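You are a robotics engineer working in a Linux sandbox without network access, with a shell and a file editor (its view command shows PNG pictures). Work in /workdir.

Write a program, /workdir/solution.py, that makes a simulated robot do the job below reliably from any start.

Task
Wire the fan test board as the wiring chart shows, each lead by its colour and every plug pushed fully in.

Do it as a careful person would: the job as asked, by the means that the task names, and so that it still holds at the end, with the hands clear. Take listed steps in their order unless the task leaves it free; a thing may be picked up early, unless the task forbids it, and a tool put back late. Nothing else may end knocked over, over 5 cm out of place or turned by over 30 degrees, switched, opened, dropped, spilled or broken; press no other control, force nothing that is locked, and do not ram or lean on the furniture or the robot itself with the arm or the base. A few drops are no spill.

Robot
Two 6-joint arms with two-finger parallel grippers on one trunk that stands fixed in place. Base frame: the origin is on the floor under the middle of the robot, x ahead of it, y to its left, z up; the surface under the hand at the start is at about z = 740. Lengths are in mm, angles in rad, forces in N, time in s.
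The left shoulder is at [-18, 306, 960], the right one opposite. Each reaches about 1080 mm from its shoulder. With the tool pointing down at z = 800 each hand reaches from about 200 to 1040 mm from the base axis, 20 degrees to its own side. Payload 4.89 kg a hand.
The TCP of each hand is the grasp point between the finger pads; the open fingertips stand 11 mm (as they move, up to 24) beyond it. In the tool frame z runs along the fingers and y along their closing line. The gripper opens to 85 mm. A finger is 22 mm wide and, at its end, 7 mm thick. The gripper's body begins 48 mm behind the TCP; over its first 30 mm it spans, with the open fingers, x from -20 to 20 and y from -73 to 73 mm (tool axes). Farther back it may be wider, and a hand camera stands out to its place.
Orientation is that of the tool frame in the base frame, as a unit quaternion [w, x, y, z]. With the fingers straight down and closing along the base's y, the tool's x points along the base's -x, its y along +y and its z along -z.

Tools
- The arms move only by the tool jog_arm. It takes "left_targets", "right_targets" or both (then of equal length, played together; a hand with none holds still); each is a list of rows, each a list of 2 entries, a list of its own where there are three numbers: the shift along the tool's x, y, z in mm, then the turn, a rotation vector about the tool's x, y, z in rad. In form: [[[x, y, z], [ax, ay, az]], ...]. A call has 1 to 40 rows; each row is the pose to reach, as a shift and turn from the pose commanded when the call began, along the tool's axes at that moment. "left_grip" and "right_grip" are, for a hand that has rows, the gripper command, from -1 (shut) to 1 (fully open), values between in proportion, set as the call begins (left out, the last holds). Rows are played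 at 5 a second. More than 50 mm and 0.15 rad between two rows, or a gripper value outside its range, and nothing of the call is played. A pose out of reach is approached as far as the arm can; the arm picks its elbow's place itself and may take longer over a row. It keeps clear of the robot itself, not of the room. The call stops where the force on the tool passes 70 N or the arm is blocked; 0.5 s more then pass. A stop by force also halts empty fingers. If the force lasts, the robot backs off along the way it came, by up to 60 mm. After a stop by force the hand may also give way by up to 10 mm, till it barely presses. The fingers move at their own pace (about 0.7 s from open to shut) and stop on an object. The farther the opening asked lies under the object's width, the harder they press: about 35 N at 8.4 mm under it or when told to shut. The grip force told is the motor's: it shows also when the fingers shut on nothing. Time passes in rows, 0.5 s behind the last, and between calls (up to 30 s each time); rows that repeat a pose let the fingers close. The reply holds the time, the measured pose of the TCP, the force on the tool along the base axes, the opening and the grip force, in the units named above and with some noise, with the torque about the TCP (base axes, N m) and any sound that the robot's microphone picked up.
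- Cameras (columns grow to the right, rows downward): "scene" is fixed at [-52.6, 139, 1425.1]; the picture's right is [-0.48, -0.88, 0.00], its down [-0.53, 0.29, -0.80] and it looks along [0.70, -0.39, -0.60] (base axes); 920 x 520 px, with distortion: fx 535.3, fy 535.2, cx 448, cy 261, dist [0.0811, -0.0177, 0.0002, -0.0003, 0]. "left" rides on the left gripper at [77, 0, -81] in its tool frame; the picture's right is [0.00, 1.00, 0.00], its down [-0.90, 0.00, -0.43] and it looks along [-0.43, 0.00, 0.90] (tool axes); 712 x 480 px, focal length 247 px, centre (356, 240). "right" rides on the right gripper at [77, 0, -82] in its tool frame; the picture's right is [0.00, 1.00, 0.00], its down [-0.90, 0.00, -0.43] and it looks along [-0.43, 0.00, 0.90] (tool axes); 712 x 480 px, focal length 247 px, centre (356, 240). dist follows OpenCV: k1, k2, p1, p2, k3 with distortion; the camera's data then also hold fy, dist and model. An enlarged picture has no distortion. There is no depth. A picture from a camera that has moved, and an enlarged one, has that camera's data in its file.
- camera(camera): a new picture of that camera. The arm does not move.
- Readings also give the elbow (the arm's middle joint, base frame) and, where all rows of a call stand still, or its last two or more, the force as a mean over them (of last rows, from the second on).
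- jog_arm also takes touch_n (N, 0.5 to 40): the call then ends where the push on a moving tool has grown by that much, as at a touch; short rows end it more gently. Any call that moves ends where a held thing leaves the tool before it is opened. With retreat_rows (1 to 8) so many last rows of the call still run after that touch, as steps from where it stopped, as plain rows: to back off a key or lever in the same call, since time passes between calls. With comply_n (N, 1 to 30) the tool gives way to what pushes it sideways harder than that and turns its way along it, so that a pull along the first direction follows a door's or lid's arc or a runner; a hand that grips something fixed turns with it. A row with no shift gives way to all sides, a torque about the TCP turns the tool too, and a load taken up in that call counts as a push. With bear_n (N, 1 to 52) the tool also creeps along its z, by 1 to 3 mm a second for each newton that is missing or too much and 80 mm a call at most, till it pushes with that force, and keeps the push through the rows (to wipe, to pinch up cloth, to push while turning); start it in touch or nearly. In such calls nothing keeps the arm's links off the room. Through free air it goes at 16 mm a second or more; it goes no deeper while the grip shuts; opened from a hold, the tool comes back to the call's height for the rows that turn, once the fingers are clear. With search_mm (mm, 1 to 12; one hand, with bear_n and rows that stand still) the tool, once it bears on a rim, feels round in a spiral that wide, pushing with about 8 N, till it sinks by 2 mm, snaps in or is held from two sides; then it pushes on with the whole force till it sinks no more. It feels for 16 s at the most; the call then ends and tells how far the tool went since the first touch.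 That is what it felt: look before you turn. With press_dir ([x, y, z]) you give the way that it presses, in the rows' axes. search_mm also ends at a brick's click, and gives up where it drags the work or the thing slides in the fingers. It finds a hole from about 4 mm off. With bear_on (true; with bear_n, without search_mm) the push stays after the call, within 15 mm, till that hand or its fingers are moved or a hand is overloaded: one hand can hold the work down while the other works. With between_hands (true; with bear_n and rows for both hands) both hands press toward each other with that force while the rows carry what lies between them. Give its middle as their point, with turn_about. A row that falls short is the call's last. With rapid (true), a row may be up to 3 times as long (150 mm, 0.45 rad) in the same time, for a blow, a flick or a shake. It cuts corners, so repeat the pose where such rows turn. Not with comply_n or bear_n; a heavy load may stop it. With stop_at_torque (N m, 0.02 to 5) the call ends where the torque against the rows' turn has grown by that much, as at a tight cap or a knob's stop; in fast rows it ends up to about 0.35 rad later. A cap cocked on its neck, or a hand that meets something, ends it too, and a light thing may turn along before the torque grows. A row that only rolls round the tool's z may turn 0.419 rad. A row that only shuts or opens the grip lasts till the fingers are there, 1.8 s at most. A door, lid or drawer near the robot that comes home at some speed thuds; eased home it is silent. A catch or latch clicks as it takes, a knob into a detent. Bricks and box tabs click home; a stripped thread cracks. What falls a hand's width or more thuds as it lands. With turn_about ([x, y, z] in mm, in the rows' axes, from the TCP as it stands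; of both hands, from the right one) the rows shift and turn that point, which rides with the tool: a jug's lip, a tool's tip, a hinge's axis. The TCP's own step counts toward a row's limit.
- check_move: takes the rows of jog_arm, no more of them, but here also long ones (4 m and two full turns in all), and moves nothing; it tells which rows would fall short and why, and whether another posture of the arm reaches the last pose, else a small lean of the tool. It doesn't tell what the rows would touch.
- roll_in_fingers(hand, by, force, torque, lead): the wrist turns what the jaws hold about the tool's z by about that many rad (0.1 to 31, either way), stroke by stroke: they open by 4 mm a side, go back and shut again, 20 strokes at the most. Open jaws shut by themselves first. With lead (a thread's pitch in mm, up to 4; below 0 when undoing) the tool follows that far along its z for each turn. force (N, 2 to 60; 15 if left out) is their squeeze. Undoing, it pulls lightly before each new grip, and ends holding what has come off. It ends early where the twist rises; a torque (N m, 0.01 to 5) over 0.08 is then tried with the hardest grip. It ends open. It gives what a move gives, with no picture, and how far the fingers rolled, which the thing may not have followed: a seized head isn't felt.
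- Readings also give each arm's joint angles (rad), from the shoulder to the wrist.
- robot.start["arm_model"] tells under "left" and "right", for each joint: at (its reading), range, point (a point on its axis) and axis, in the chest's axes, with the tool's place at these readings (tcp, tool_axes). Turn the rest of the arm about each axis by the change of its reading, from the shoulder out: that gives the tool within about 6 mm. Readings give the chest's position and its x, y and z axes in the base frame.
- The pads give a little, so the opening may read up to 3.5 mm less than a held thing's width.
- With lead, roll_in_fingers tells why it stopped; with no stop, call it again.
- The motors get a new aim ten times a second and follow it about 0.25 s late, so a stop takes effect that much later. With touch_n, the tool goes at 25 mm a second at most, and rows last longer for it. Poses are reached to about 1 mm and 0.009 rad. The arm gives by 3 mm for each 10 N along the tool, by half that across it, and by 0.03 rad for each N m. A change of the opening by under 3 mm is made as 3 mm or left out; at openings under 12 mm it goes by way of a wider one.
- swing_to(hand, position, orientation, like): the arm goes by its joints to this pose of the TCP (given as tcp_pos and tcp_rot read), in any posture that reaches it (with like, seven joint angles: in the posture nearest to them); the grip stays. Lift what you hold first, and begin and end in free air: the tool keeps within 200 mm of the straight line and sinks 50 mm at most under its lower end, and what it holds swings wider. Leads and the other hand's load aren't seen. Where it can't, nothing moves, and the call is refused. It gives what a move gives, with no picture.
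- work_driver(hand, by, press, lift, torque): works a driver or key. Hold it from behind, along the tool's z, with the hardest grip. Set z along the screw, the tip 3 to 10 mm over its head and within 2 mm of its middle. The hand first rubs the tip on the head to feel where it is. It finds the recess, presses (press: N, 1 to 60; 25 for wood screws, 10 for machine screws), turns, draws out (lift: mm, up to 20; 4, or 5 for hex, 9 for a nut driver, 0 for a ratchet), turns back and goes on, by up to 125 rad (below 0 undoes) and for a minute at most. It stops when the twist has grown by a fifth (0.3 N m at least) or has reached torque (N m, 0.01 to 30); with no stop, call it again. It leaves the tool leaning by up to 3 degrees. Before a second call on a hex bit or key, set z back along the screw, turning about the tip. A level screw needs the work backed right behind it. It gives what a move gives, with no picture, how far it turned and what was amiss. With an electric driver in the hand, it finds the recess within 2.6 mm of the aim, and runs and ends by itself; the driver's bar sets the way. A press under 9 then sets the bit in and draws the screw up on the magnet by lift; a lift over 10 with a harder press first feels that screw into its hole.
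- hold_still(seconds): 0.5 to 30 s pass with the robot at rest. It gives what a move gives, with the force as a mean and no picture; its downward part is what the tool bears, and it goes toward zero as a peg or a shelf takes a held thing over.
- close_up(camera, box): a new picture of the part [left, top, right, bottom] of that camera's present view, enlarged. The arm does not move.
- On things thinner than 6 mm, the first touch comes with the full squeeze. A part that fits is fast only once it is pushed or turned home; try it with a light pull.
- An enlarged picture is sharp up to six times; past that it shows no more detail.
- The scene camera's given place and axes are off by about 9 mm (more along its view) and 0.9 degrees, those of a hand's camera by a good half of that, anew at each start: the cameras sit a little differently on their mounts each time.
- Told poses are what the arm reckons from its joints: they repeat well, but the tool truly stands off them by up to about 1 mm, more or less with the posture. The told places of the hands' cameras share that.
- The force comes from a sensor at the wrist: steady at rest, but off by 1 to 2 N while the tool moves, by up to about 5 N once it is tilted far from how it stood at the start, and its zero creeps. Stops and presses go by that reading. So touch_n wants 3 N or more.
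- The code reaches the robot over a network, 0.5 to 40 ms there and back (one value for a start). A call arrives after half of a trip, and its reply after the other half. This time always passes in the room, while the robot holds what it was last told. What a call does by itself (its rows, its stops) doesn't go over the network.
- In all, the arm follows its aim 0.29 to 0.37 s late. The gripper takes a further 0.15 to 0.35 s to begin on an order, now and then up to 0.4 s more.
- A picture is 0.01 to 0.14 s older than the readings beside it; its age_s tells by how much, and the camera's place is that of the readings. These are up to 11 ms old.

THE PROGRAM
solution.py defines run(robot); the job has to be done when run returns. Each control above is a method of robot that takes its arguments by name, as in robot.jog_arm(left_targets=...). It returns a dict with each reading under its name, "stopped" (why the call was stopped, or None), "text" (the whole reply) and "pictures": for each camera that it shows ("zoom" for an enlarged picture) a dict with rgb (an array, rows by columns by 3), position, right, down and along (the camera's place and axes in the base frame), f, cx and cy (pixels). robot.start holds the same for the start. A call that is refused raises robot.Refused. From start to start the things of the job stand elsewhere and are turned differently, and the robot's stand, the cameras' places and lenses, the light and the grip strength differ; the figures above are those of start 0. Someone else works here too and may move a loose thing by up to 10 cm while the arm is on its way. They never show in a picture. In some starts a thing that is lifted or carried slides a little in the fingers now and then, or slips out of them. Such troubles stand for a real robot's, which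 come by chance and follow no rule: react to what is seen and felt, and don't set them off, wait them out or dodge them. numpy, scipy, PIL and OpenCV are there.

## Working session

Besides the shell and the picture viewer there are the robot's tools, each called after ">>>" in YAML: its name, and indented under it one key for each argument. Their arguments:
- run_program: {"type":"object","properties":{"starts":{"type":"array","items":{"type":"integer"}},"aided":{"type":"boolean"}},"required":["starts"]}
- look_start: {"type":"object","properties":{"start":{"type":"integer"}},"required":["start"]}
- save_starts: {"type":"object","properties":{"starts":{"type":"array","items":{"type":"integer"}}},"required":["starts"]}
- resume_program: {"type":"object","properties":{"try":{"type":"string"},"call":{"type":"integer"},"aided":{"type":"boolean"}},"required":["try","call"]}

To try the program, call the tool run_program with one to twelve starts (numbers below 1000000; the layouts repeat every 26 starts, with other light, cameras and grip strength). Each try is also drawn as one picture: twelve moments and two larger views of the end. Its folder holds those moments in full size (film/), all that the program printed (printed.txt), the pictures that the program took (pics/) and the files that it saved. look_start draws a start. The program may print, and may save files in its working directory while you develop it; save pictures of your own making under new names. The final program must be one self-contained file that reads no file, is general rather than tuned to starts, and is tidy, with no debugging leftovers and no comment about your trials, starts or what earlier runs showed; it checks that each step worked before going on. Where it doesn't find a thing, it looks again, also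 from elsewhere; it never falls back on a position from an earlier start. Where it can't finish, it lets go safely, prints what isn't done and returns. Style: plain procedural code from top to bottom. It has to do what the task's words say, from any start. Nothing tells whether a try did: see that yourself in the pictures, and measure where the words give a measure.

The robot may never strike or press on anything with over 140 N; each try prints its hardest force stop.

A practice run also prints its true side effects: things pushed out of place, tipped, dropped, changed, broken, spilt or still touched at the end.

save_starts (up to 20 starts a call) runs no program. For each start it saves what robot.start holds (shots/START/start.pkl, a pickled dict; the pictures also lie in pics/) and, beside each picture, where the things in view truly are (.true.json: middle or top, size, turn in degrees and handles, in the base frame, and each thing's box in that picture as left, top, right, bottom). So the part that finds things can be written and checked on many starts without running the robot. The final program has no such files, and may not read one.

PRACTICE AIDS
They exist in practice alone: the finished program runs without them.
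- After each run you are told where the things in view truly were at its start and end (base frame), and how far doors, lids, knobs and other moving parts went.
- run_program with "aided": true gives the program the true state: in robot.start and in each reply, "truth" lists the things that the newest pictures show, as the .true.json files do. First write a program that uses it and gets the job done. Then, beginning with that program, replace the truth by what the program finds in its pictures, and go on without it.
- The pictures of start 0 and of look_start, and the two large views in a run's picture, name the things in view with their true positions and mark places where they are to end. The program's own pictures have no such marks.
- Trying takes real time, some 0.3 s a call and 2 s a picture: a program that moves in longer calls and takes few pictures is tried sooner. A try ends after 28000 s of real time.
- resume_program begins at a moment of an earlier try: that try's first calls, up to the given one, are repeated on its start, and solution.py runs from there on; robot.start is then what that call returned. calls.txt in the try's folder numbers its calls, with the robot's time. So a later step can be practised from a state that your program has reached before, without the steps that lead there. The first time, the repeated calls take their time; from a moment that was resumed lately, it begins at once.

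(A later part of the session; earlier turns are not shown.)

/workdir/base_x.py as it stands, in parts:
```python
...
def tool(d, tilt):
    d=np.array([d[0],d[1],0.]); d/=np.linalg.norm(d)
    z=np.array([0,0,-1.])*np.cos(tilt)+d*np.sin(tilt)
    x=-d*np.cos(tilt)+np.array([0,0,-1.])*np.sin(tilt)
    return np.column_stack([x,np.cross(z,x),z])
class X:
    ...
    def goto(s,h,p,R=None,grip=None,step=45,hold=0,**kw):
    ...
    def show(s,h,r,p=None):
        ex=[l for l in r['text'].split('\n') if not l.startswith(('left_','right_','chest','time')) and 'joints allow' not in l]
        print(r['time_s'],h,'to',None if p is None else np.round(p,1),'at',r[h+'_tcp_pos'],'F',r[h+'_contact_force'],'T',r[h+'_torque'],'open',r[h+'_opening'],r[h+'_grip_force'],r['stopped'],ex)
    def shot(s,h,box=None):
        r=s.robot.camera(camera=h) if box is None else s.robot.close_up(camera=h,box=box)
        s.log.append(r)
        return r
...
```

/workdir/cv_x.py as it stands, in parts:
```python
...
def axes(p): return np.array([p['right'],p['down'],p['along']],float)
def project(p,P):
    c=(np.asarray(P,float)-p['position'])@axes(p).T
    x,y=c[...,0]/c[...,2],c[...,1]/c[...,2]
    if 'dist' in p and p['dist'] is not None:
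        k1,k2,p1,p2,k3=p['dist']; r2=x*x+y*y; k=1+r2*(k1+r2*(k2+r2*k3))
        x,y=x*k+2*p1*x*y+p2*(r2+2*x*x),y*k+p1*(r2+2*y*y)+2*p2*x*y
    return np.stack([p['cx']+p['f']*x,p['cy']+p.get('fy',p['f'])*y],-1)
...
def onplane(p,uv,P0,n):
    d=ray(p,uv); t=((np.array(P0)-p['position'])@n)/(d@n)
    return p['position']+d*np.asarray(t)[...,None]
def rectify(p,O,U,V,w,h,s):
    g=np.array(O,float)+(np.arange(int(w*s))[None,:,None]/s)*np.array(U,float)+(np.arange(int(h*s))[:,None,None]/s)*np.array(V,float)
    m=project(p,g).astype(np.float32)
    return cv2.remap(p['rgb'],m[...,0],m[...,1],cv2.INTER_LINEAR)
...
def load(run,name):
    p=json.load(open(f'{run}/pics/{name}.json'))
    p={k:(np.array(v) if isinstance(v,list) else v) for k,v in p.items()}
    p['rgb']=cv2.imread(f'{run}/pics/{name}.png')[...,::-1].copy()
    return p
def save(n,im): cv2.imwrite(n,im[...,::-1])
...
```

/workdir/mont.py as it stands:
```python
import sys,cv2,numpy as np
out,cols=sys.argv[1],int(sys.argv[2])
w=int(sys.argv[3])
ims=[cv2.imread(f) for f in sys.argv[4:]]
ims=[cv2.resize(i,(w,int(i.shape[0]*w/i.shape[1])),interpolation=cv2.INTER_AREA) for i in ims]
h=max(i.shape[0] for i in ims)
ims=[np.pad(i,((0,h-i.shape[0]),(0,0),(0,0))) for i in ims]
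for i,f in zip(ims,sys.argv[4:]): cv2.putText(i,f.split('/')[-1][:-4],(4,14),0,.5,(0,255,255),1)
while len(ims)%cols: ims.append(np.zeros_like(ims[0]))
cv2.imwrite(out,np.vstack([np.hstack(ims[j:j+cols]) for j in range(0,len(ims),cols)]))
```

View /workdir/v/a.png

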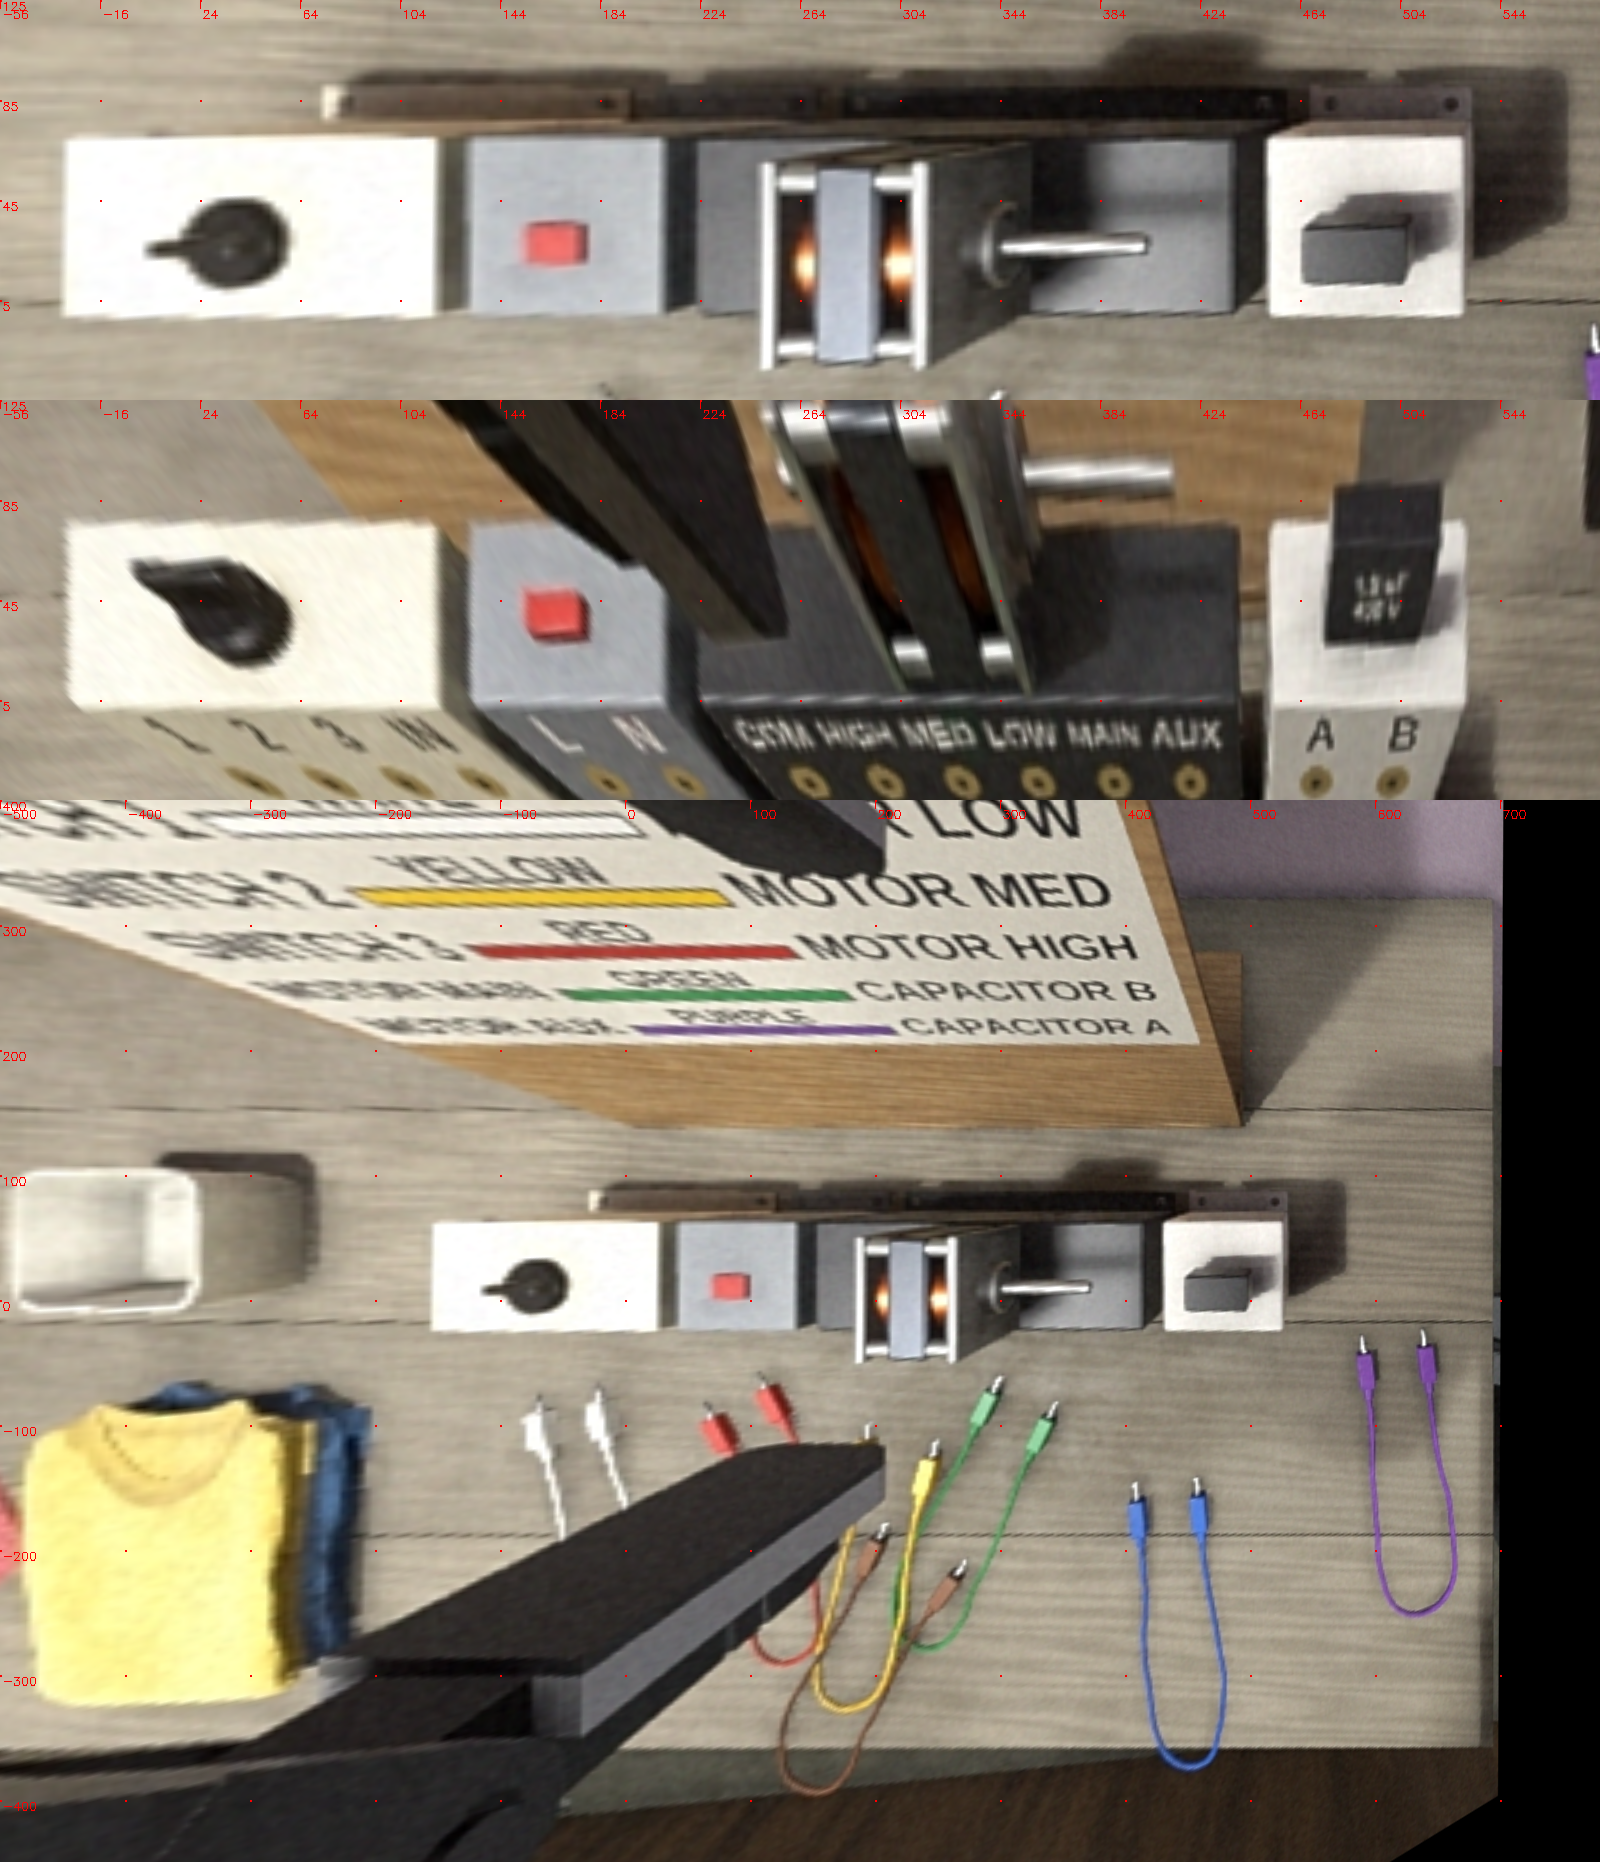

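```bash
cd /workdir; cat > t_board.py <<'EOF'
from cv_x import *
import time
TABLE=740.
def view(pic,pts):
    m=project(pic,pts).astype(np.float32)
    front=(pts-pic['position'])@pic['along']>30
    h,w=pic['rgb'].shape[:2]
    c=(pts-pic['position'])@axes(pic).T
    ok=front&(m[...,0]>=0)&(m[...,0]<w-1)&(m[...,1]>=0)&(m[...,1]<h-1)&(np.hypot(c[...,0],c[...,1])<2*c[...,2])
    return cv2.remap(pic['rgb'],m[...,0],m[...,1],cv2.INTER_LINEAR).astype(np.float32),ok
def lid_pattern(u,d):
    inside=lambda a,b,c=0,e=70:(u>=a)&(u<=b)&(d>=c)&(d<=e)
    light=np.zeros(u.shape,np.float32); red=np.zeros(u.shape,np.float32)
    light[inside(-24,126)|inside(452,530)]=1
    light[inside(224,442)]=-.8
    light[(np.hypot(u-51,d-35)<20)|inside(471,511,22,48)]=-1
    red[inside(163,187,26,44)]=1
    return light,red,inside(-64,570).astype(np.float32)
def guess(pics):
    s=6.
    X,Y=np.meshgrid(np.arange(-200,1700,s),np.arange(-1100,1100,s))
    pts=np.stack([X,Y,np.full(X.shape,TABLE+82)],-1)
    tops=[]
    for p in pics:
        im,ok=view(p,pts)
        lum=np.log(im.mean(2)+25); red=np.clip((im[...,0]-im[...,1:].max(2))/(im[...,0]+30)-.25,0,.25)*4
        tops.append((np.where(ok,lum,np.median(lum[ok])).astype(np.float32),(red*ok).astype(np.float32)))
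    k=np.arange(-54,55)*s
    KX,KY=np.meshgrid(k,k)
    best=[]
    for yaw in np.radians(np.arange(0,360,3)):
        c,sn=np.cos(yaw),np.sin(yaw)
        light,red,mask=lid_pattern(KX*c+KY*sn+253,-KX*sn+KY*c+35)
        light=(light-light[mask>0].mean())*mask; light/=np.linalg.norm(light)
        tot=0
        for lum,r in tops:
            f=lambda a,b:cv2.filter2D(a,-1,b)
            var=np.maximum(f(lum*lum,mask)-f(lum,mask)**2/mask.sum(),.05*mask.sum())
            sc=np.clip(f(lum,light)/np.sqrt(var),0,1)
            sc=sc**2*(1+cv2.dilate(f(r,red/red.sum()),np.ones((3,3))))
            tot=tot+cv2.dilate(sc,np.ones((3,3)))+sc
        i=np.unravel_index(np.argmax(tot),tot.shape)
        best.append((tot[i],X[i]-253*c+35*sn,Y[i]-253*sn-35*c,yaw))
    return sorted(best,reverse=True)
out={}
ims=[]
for i in range(26):
    d=pickle.load(open(f'shots/{i}/start.pkl','rb'))
    t=time.time()
    b=guess(d['pictures'].values())
    sec=[x for x in b if np.hypot(x[1]-b[0][1],x[2]-b[0][2])>80][0]
    print(i,np.round(b[0][:3],2),round(np.degrees(b[0][3])),round(sec[0],2),round(time.time()-t,1))
    out[i]=b[0][1:]
    x,y,a=b[0][1:]; U=np.array([np.cos(a),np.sin(a),0]); D=np.array([-np.sin(a),np.cos(a),0])
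    ims.append(rectify(d['pictures']['scene'],np.array([x,y,740])-300*U+350*D,U,-D,1050,750,.28))
pickle.dump(out,open('boards.pkl','wb'))
ims+=[ims[0]*0]*4
save('v/a.png',np.vstack([np.hstack(ims[j:j+6]) for j in range(0,30,6)]))
EOF
python3 t_board.py
python3 -c "
from cv_x import *
p=load('runs/004_start0','000_scene')
def und(p,uv):
    K=np.array([[p['f'],0,p['cx']],[0,p['fy'],p['cy']],[0,0,1]]); n=cv2.undistortPoints(np.array([[uv]],float),K,p['dist'])[0,0]; return [p['cx']+p['f']*n[0],p['cy']+p['f']*n[1]]
for uv,u in (((551,39),10),((763,114),495),((639,332),495)):
    P=onplane(p,und(p,uv),[884-u,0,0],np.array([1,0,0.])); print(u,-(P[1]+375),P[2]-740)
"
```

```text
0 [   2.31  887.   -357.  ] 180 1.83 6.2
1 [   2.18  932.68 -227.29] 15 2.01 6.2
2 [   3.56  942.49 -292.29] 177 2.29 6.0
3 [   3.38  881.   -381.  ] 180 1.91 5.9
4 [   3.83  893.   -381.  ] 180 2.56 6.2
5 [   2.65  935.   -327.  ] 180 2.01 6.6
6 [  3.33 926.15 531.65] 225 2.13 6.4
7 [   3.39  929.   -279.  ] 180 1.81 6.3
8 [   3.96  935.   -279.  ] 180 1.93 6.5
9 [   3.81  887.   -369.  ] 180 2.12 7.0
10 [   2.76  989.   -321.  ] 180 1.73 7.4
11 [   3.49  977.   -375.  ] 180 2.18 7.3
12 [   2.99  893.   -417.  ] 180 1.74 6.7
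13 [   3.63  941.   -279.  ] 180 2.01 6.5
14 [  2.81 920.15 333.65] 225 2.22 6.4
15 [   2.39  936.49 -262.29] 177 2.32 6.5
16 [   2.18 1087.26  295.99] 339 2.09 6.5
17 [   3.17  888.49 -388.29] 177 1.95 6.7
18 [   3.73  935.   -381.  ] 180 1.92 6.7
19 [   2.67  947.   -327.  ] 180 1.99 7.0
20 [  3.5  932.15 543.65] 225 2.13 6.7
21 [   3.27  983.   -321.  ] 180 2.31 6.5
22 [   2.48  913.27 -359.64] 174 1.95 6.3
23 [   3.13  929.   -327.  ] 180 2.2 6.3
24 [   3.32  936.49 -286.29] 177 1.89 6.5
25 [   3.76  941.   -273.  ] 180 2.6 7.0
10 238.96192370137237 377.56350822563877
495 238.76745225196828 383.04932183826395
495 114.41882135706851 10.370214452572213
```

View /workdir/v/a.png

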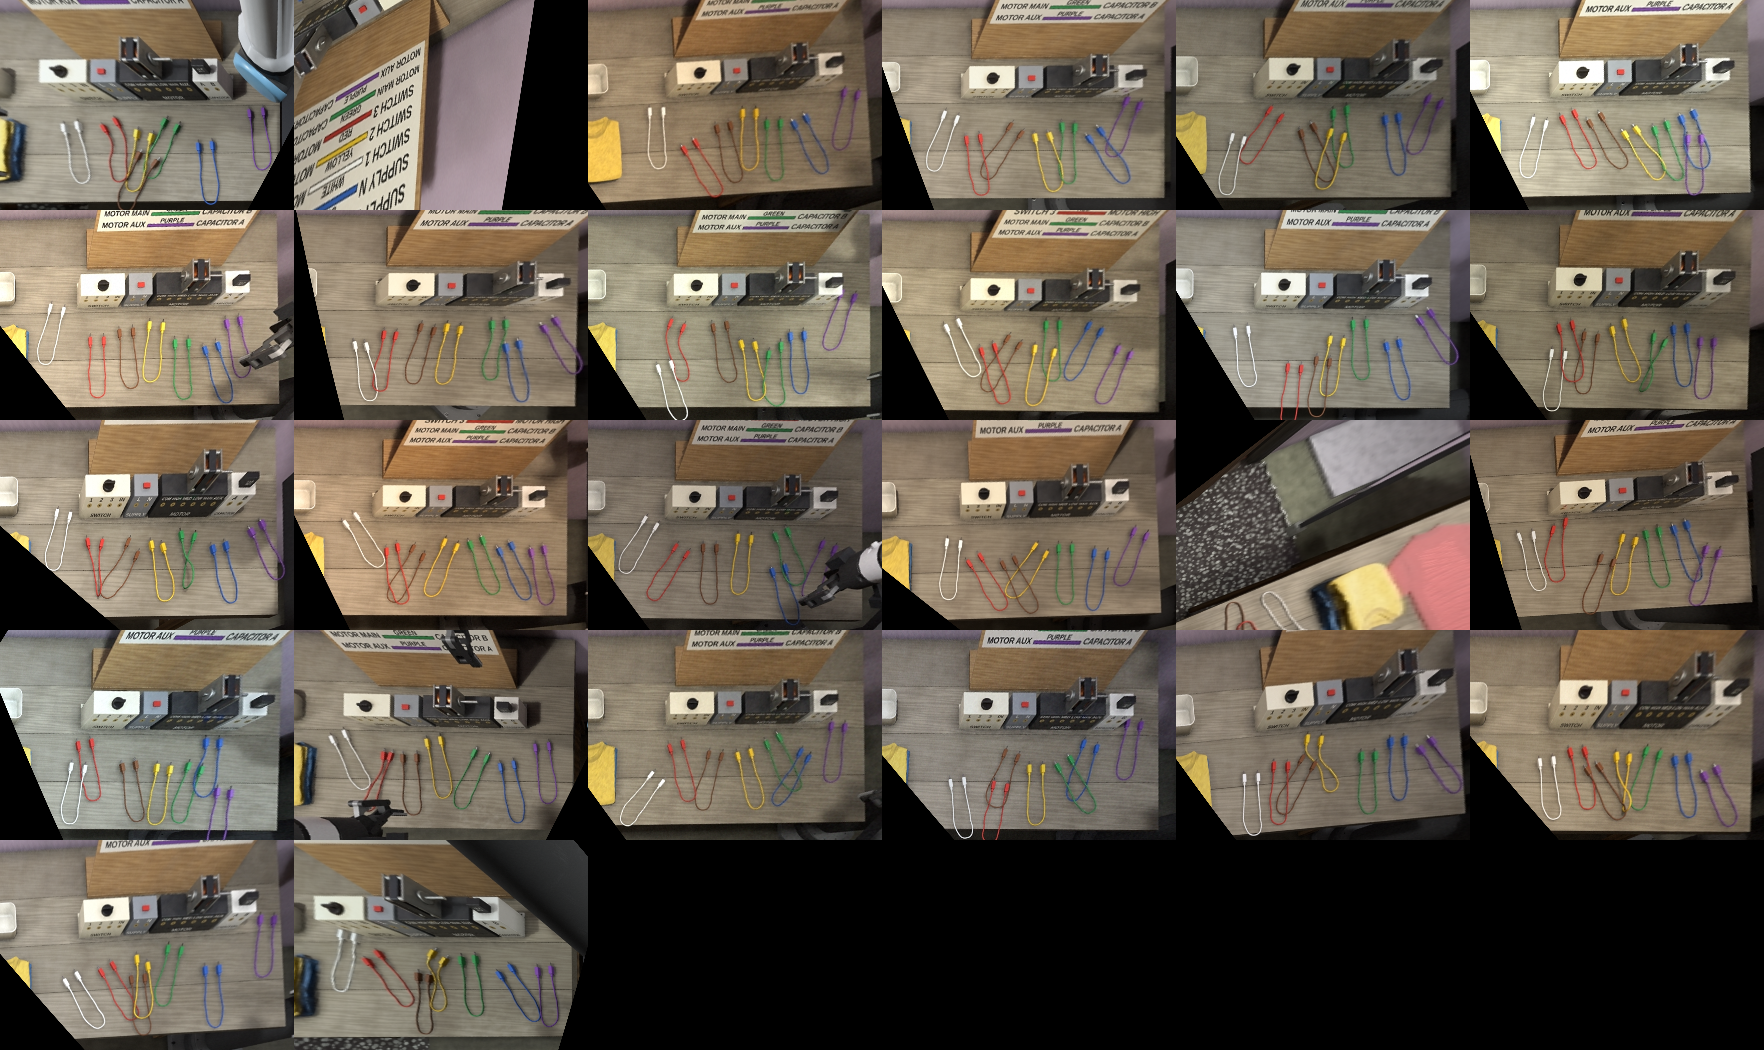

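```bash
cd /workdir; python3 -c "
import json,pickle,numpy as np
B=pickle.load(open('boards.pkl','rb'))
for i in range(26):
    T={}
    for c in ('scene','left','right'):
        for t in json.load(open(f'shots/{i}/pics/000_{c}.true.json'))['things']: T[(t['name'],tuple(t['centre']))]=t
    x,y,a=B[i]; U=np.array([np.cos(a),np.sin(a)]); D=np.array([-np.sin(a),np.cos(a)])
    s=''
    for (n,c),t in T.items():
        if n=='white test plug':
            c=np.array(c[:2]); s+=f' u{(c-[x,y])@U:5.0f} d{(c-[x,y])@D:5.0f} yaw{(t[\"yaw\"]-np.degrees(a)+180)%360-180:4.0f} R{np.hypot(c[0]-60,c[1]+420):5.0f} L{np.hypot(c[0]-60,c[1]-420):5.0f} |'
    print(i,round(x),round(y),round(np.degrees(a)),s)
"
python3 - <<'EOF'
import pickle,numpy as np
for i in (0,1,10):
    d=pickle.load(open(f'/workdir/shots/{i}/start.pkl','rb'))
    for h in ('left','right'):
        m=d['arm_model'][h]; P=np.array(m['point']); print(i,h,np.round(np.linalg.norm(np.diff(P,axis=0),axis=1),1), m['at'])
EOF
```

```text
0 887 -357 180  u  -51 d  -78 yaw  10 R  889 L 1122 | u   -4 d  -70 yaw  10 R  842 L 1091 |
1 933 -227 15  u  253 d  596 yaw-115 R 1274 L  963 | u  232 d  553 yaw-115 R 1237 L  955 |
2 942 -292 177  u  -73 d  -68 yaw   2 R  978 L 1157 | u  -25 d  -67 yaw   2 R  931 L 1117 |
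3 881 -381 180  u  -86 d  -63 yaw -20 R  913 L 1169 | u  -41 d  -80 yaw -20 R  870 L 1124 |
4 893 -381 180  u  -94 d -148 yaw -14 R  946 L 1134 | u  -52 d -159 yaw -17 R  907 L 1093 |
5 935 -327 180  u  -84 d  -87 yaw -15 R  976 L 1164 | u  -38 d  -99 yaw -15 R  933 L 1120 |
6 926 532 225  u -122 d   -2 yaw -15 R 1409 L  972 | u  -75 d  -14 yaw -15 R 1363 L  926 |
7 929 -279 180  u -100 d -144 yaw  12 R 1010 L 1117 | u  -59 d -148 yaw  17 R  972 L 1079 |
8 935 -279 180  u  -53 d -222 yaw  17 R  996 L 1043 | u   -7 d -208 yaw  17 R  949 L 1009 |
9 887 -369 180  u  -68 d  -57 yaw  25 R  901 L 1156 | u  -25 d  -36 yaw  25 R  856 L 1137 |
10 989 -321 180  u  -87 d  -82 yaw   8 R 1032 L 1211 | u  -39 d  -75 yaw   8 R  984 L 1175 |
11 977 -375 180  u  -14 d -165 yaw  -7 R  954 L 1124 | u   33 d -171 yaw  -7 R  910 L 1082 |
12 893 -417 180  u  -94 d   25 yaw -14 R  927 L 1266 | u  -47 d   14 yaw -14 R  880 L 1224 |
13 941 -279 180  u -114 d  -30 yaw  37 R 1010 L 1199 | u  -76 d   -1 yaw  37 R  967 L 1185 |
14 920 334 225  u  -92 d    5 yaw -30 R 1236 L  929 | u  -50 d  -18 yaw -30 R 1193 L  884 |
15 936 -262 177  u  -66 d  -72 yaw  -6 R  973 L 1128 | u  -18 d  -77 yaw  -6 R  929 L 1084 |
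16 1087 296 339  u  184 d -449 yaw-149 R 1063 L 1203 | u  143 d -474 yaw-149 R 1016 L 1168 |
17 888 -388 177  u -124 d  -88 yaw  19 R  964 L 1202 | u  -72 d  -83 yaw   8 R  912 L 1162 |
18 935 -381 180  u  -55 d -140 yaw  -9 R  947 L 1141 | u   -7 d -148 yaw -10 R  902 L 1097 |
19 947 -327 180  u -124 d  -53 yaw  26 R 1021 L 1226 | u  -80 d  -33 yaw  23 R  975 L 1202 |
20 932 544 225  u  -67 d -176 yaw -38 R 1387 L  848 | u  -29 d -206 yaw -38 R 1355 L  801 |
21 983 -321 180  u  -52 d -189 yaw   9 R 1017 L 1120 | u   -5 d -182 yaw   9 R  970 L 1083 |
22 913 -360 174  u  -77 d -204 yaw   4 R  985 L 1117 | u  -29 d -201 yaw   4 R  939 L 1075 |
23 929 -327 180  u  -57 d -123 yaw   8 R  951 L 1117 | u  -10 d -116 yaw   8 R  904 L 1082 |
24 936 -286 177  u  -67 d -169 yaw  31 R  998 L 1095 | u  -26 d -145 yaw  31 R  951 L 1070 |
25 941 -273 180  u  -92 d   12 yaw -15 R  982 L 1202 | u  -46 d   -1 yaw -15 R  939 L 1157 |
0 left [138.    0.  444.7 392.1 127.  141.4] [0.60441, 0.24295, 0.0, 1.31353, 1.55806, 1.57254, 0.60388]
0 right [138.    0.  444.7 392.  127.  141.4] [-0.56095, -0.39462, 0.0, 1.94779, 1.55247, 1.57097, -0.5606]
1 left [138.    0.  444.8 392.  127.  141.5] [-0.48939, 0.03334, 0.0, 1.62054, 1.65405, 1.5708, -0.48904]
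1 right [138.    0.  444.7 391.9 127.  141.4] [0.44593, 0.3084, 0.0, 1.39312, 1.70135, 1.57045, 0.44576]
10 left [138.    0.  444.7 392.  127.  141.5] [0.48834, 0.10978, 0.0, 1.39626, 1.50692, 1.57027, 0.48799]
10 right [138.    0.  444.7 392.  126.9 141.4] [-0.2885, -0.40631, 0.0, 2.02388, 1.61984, 1.56992, -0.28763]
```

```bash
cd /workdir; cat base_x.py > solution.py; cat >> solution.py <<'EOF'
import time
def run(robot):
    x=X(robot); show=x.show; x.show=lambda *a:None
    x.goto('left',[400,400,1150])
    x.goto('right',[450,-200,1100],tool([1,0],0))
    x.goto('right',[450,-200,1000],tool([0,-1],0.3))
    def hd(a): return np.array([np.sin(a),-np.cos(a),0])
    t=0.35
    d=hd(np.radians(5)); R=tool(d,t); c=np.array([471,-210,746.])
    low=24*np.cos(t)+11*np.sin(t)
    g=c-6*d-R[:,2]*((low-5.5)/np.cos(t))
    x.goto('right',g+[0,0,80],R,grip=-0.45,hold=2)
    x.goto('right',g+[0,0,0],R,hold=2)
    x.goto('right',g,R,grip=-1,hold=3)
    tip=R.T@(c+25.5*d-g)
    x.goto('right',g+[0,0,60],R)
    D=hd(0); R=tool(D,t); S=np.array([636.0,-375.2,792.2])
    for off in ([1,0,0],[-1,0,0],[1.5,0,0],[-1.5,0,0],[2,0,0],[-2,0,0],[3,0,0],[-3,0,0],[0,0,1],[0,0,-1],[0,0,1.5],[0,0,-1.5],[0,0,2],[0,0,-2],[0,0,3],[0,0,-3]):
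        P=S-R@tip+off
        x.goto('right',P-4*D,R,hold=1)
        r=x.goto('right',P+6*D,R,hold=2,step=3)
        print(off,np.round(np.array(r['right_tcp_pos'])-(S-R@tip),1),r['right_contact_force'])
        x.goto('right',P-4*D,R)
    R=Rot.from_rotvec(D*0.35).as_matrix()@R
    P=S-R@tip+[2.5,0,2.5]
    x.goto('right',P-4*D,R,hold=1)
    r=x.goto('right',P+6*D,R,touch_n=4); show('right',r)
    x.shot('right',[296,270,416,350])
    r=robot.jog_arm(right_targets=[[[0,0,0],[0,0,0]]]*10,bear_n=25,search_mm=5,press_dir=list(R.T@D)); show('right',r)
    print(np.round(np.array(r['right_tcp_pos'])-(S-R@tip),1))
    x.shot('right',[296,270,416,350])
    r=robot.jog_arm(right_targets=[[[0,0,0],[0,0,0]]]*3,right_grip=-.45); show('right',r)
    x.shot('right',[296,270,416,350])
EOF
```

```text
(no output)
```

>>> run_program:
  starts: [0]
  aided: true

```text
start 0: the program ran to its end; ended at 81 s after 62 calls; force stops 0; side effects: none; picture: runs/007_start0/film.png
truly, at the start (base frame, mm): brown test lead middle [706.0, -64.0, 744.0]; brown test plug middle [679.0, -181.0, 746.0], turned 155.0 degrees; brown test plug middle [620.0, -154.0, 746.0], turned 144.0 degrees; blue test lead middle [437.0, -94.0, 743.0]; blue test plug middle [471.0, -210.0, 746.0], turned -175.0 degrees; blue test plug middle [424.0, -215.0, 746.0], turned -175.0 degrees; white test lead middle [894.0, -167.0, 743.0]; white test plug middle [938.0, -279.0, 746.0], turned -170.0 degrees; white test plug middle [891.0, -287.0, 746.0], turned -170.0 degrees; yellow test lead middle [687.0, -135.0, 744.0]; yellow test plug middle [686.0, -258.0, 746.0], turned 170.0 degrees; yellow test plug middle [636.0, -244.0, 746.0], turned 165.0 degrees; red test lead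 middle [754.0, -175.0, 743.0]; red test plug middle [800.0, -276.0, 746.0], turned -151.0 degrees; red test plug middle [758.0, -299.0, 746.0], turned -152.0 degrees; green test lead middle [619.0, -180.0, 743.0]
truly, at the end (base frame, mm): brown test lead middle [706.0, -64.0, 744.0]; brown test plug middle [679.0, -181.0, 746.0], turned 155.0 degrees; brown test plug middle [620.0, -154.0, 746.0], turned 145.0 degrees; blue test lead middle [584.0, -212.0, 761.0]; blue test plug middle [636.0, -362.0, 792.0], turned 180.0 degrees; blue test plug middle [421.0, -222.0, 746.0], turned 108.0 degrees; white test lead middle [894.0, -167.0, 743.0]; white test plug middle [938.0, -279.0, 746.0], turned -170.0 degrees; white test plug middle [891.0, -287.0, 746.0], turned -170.0 degrees; yellow test lead middle [687.0, -135.0, 744.0]; yellow test plug middle [686.0, -258.0, 746.0], turned 170.0 degrees; yellow test plug middle [636.0, -244.0, 746.0], turned 165.0 degrees; red test lead middle [754.0, -175.0, 743.0]; red test plug middle [800.0, -276.0, 746.0], turned -151.0 degrees; red test plug middle [758.0, -299.0, 746.0], turned -152.0 degrees; green test lead middle [619.0, -180.0, 743.0]
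[1, 0, 0] [-0.1 -4.7  0.3] [-4.0, 6.3, -0.6]
[-1, 0, 0] [-0.6 -4.4  0.6] [1.9, 6.7, -2.2]
[1.5, 0, 0] [ 0.1 -4.4  0.3] [-4.6, 5.8, -1.0]
[-1.5, 0, 0] [-0.8 -4.6  0.4] [2.6, 5.8, -2.4]
[2, 0, 0] [2.2 0.  0.6] [-1.3, 18.6, -1.9]
[-2, 0, 0] [-0.8 -4.8  0.4] [4.5, 6.5, -2.2]
[3, 0, 0] [2.7 0.  0.7] [0.4, 17.9, -1.4]
[-3, 0, 0] [-2.9 -0.2  0.5] [-0.4, 17.8, -1.8]
[0, 0, 1] [-0.3 -4.3  0.6] [-1.1, 5.7, -3.8]
[0, 0, -1] [-0.2 -4.5  0.3] [-2.0, 6.3, 0.2]
[0, 0, 1.5] [-0.4 -4.6  0.5] [-1.1, 5.4, -4.2]
[0, 0, -1.5] [-0.2 -4.5 -0. ] [-1.0, 6.1, 1.1]
[0, 0, 2] [-0.4 -4.8  0.5] [0.3, 6.2, -4.9]
[0, 0, -2] [-0.4 -4.5 -0.4] [-1.8, 6.8, 3.0]
[0, 0, 3] [ 0.1 -0.2  3.1] [0.6, 18.3, -2.9]
[0, 0, -3] [ 0.2 -0.1 -2.3] [-0.7, 17.4, -1.4]
74.2 right to None at [630.9, -336.0, 814.1] F [-1.4, 1.4, -1.8] T [-0.21, -0.26, 0.05] open 12.0 35.0 stopped in row 1 (right hand): the force on the tool changed by as much as was asked; the commanded pose now lies on the row's line, as far along as the tool got ["stopped in row 1 (right hand): the force on the tool changed by as much as was asked; the commanded pose now lies on the row's line, as far along as the tool got"]
79.7 right to None at [628.8, -349.8, 813.4] F [-2.4, 3.3, -2.3] T [-0.4, -0.26, 0.04] open 12.0 34.8 stopped in row 10 (right hand): it sank and bears again, or is held from two sides; the commanded pose is now the measured one ['the right tool went since the first touch: [-2.5, -13.8, -1.0]', 'heard: snap', 'stopped in row 10 (right hand): it sank and bears again, or is held from two sides; the commanded pose is now the measured one']
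[ -0.1 -13.7   1.6]
81.3 right to None at [628.7, -349.8, 813.4] F [-1.0, 1.0, -1.2] T [-0.2, -0.17, 0.01] open 24.0 0.0 None []
```

```bash
cd /workdir; d=$(ls -d runs/* | tail -1); echo $d; cd $d/pics; python3 /workdir/mont.py /workdir/v/a.png 3 500 $(ls *.png | tail -n +4)
```

```text
runs/007_start0
```

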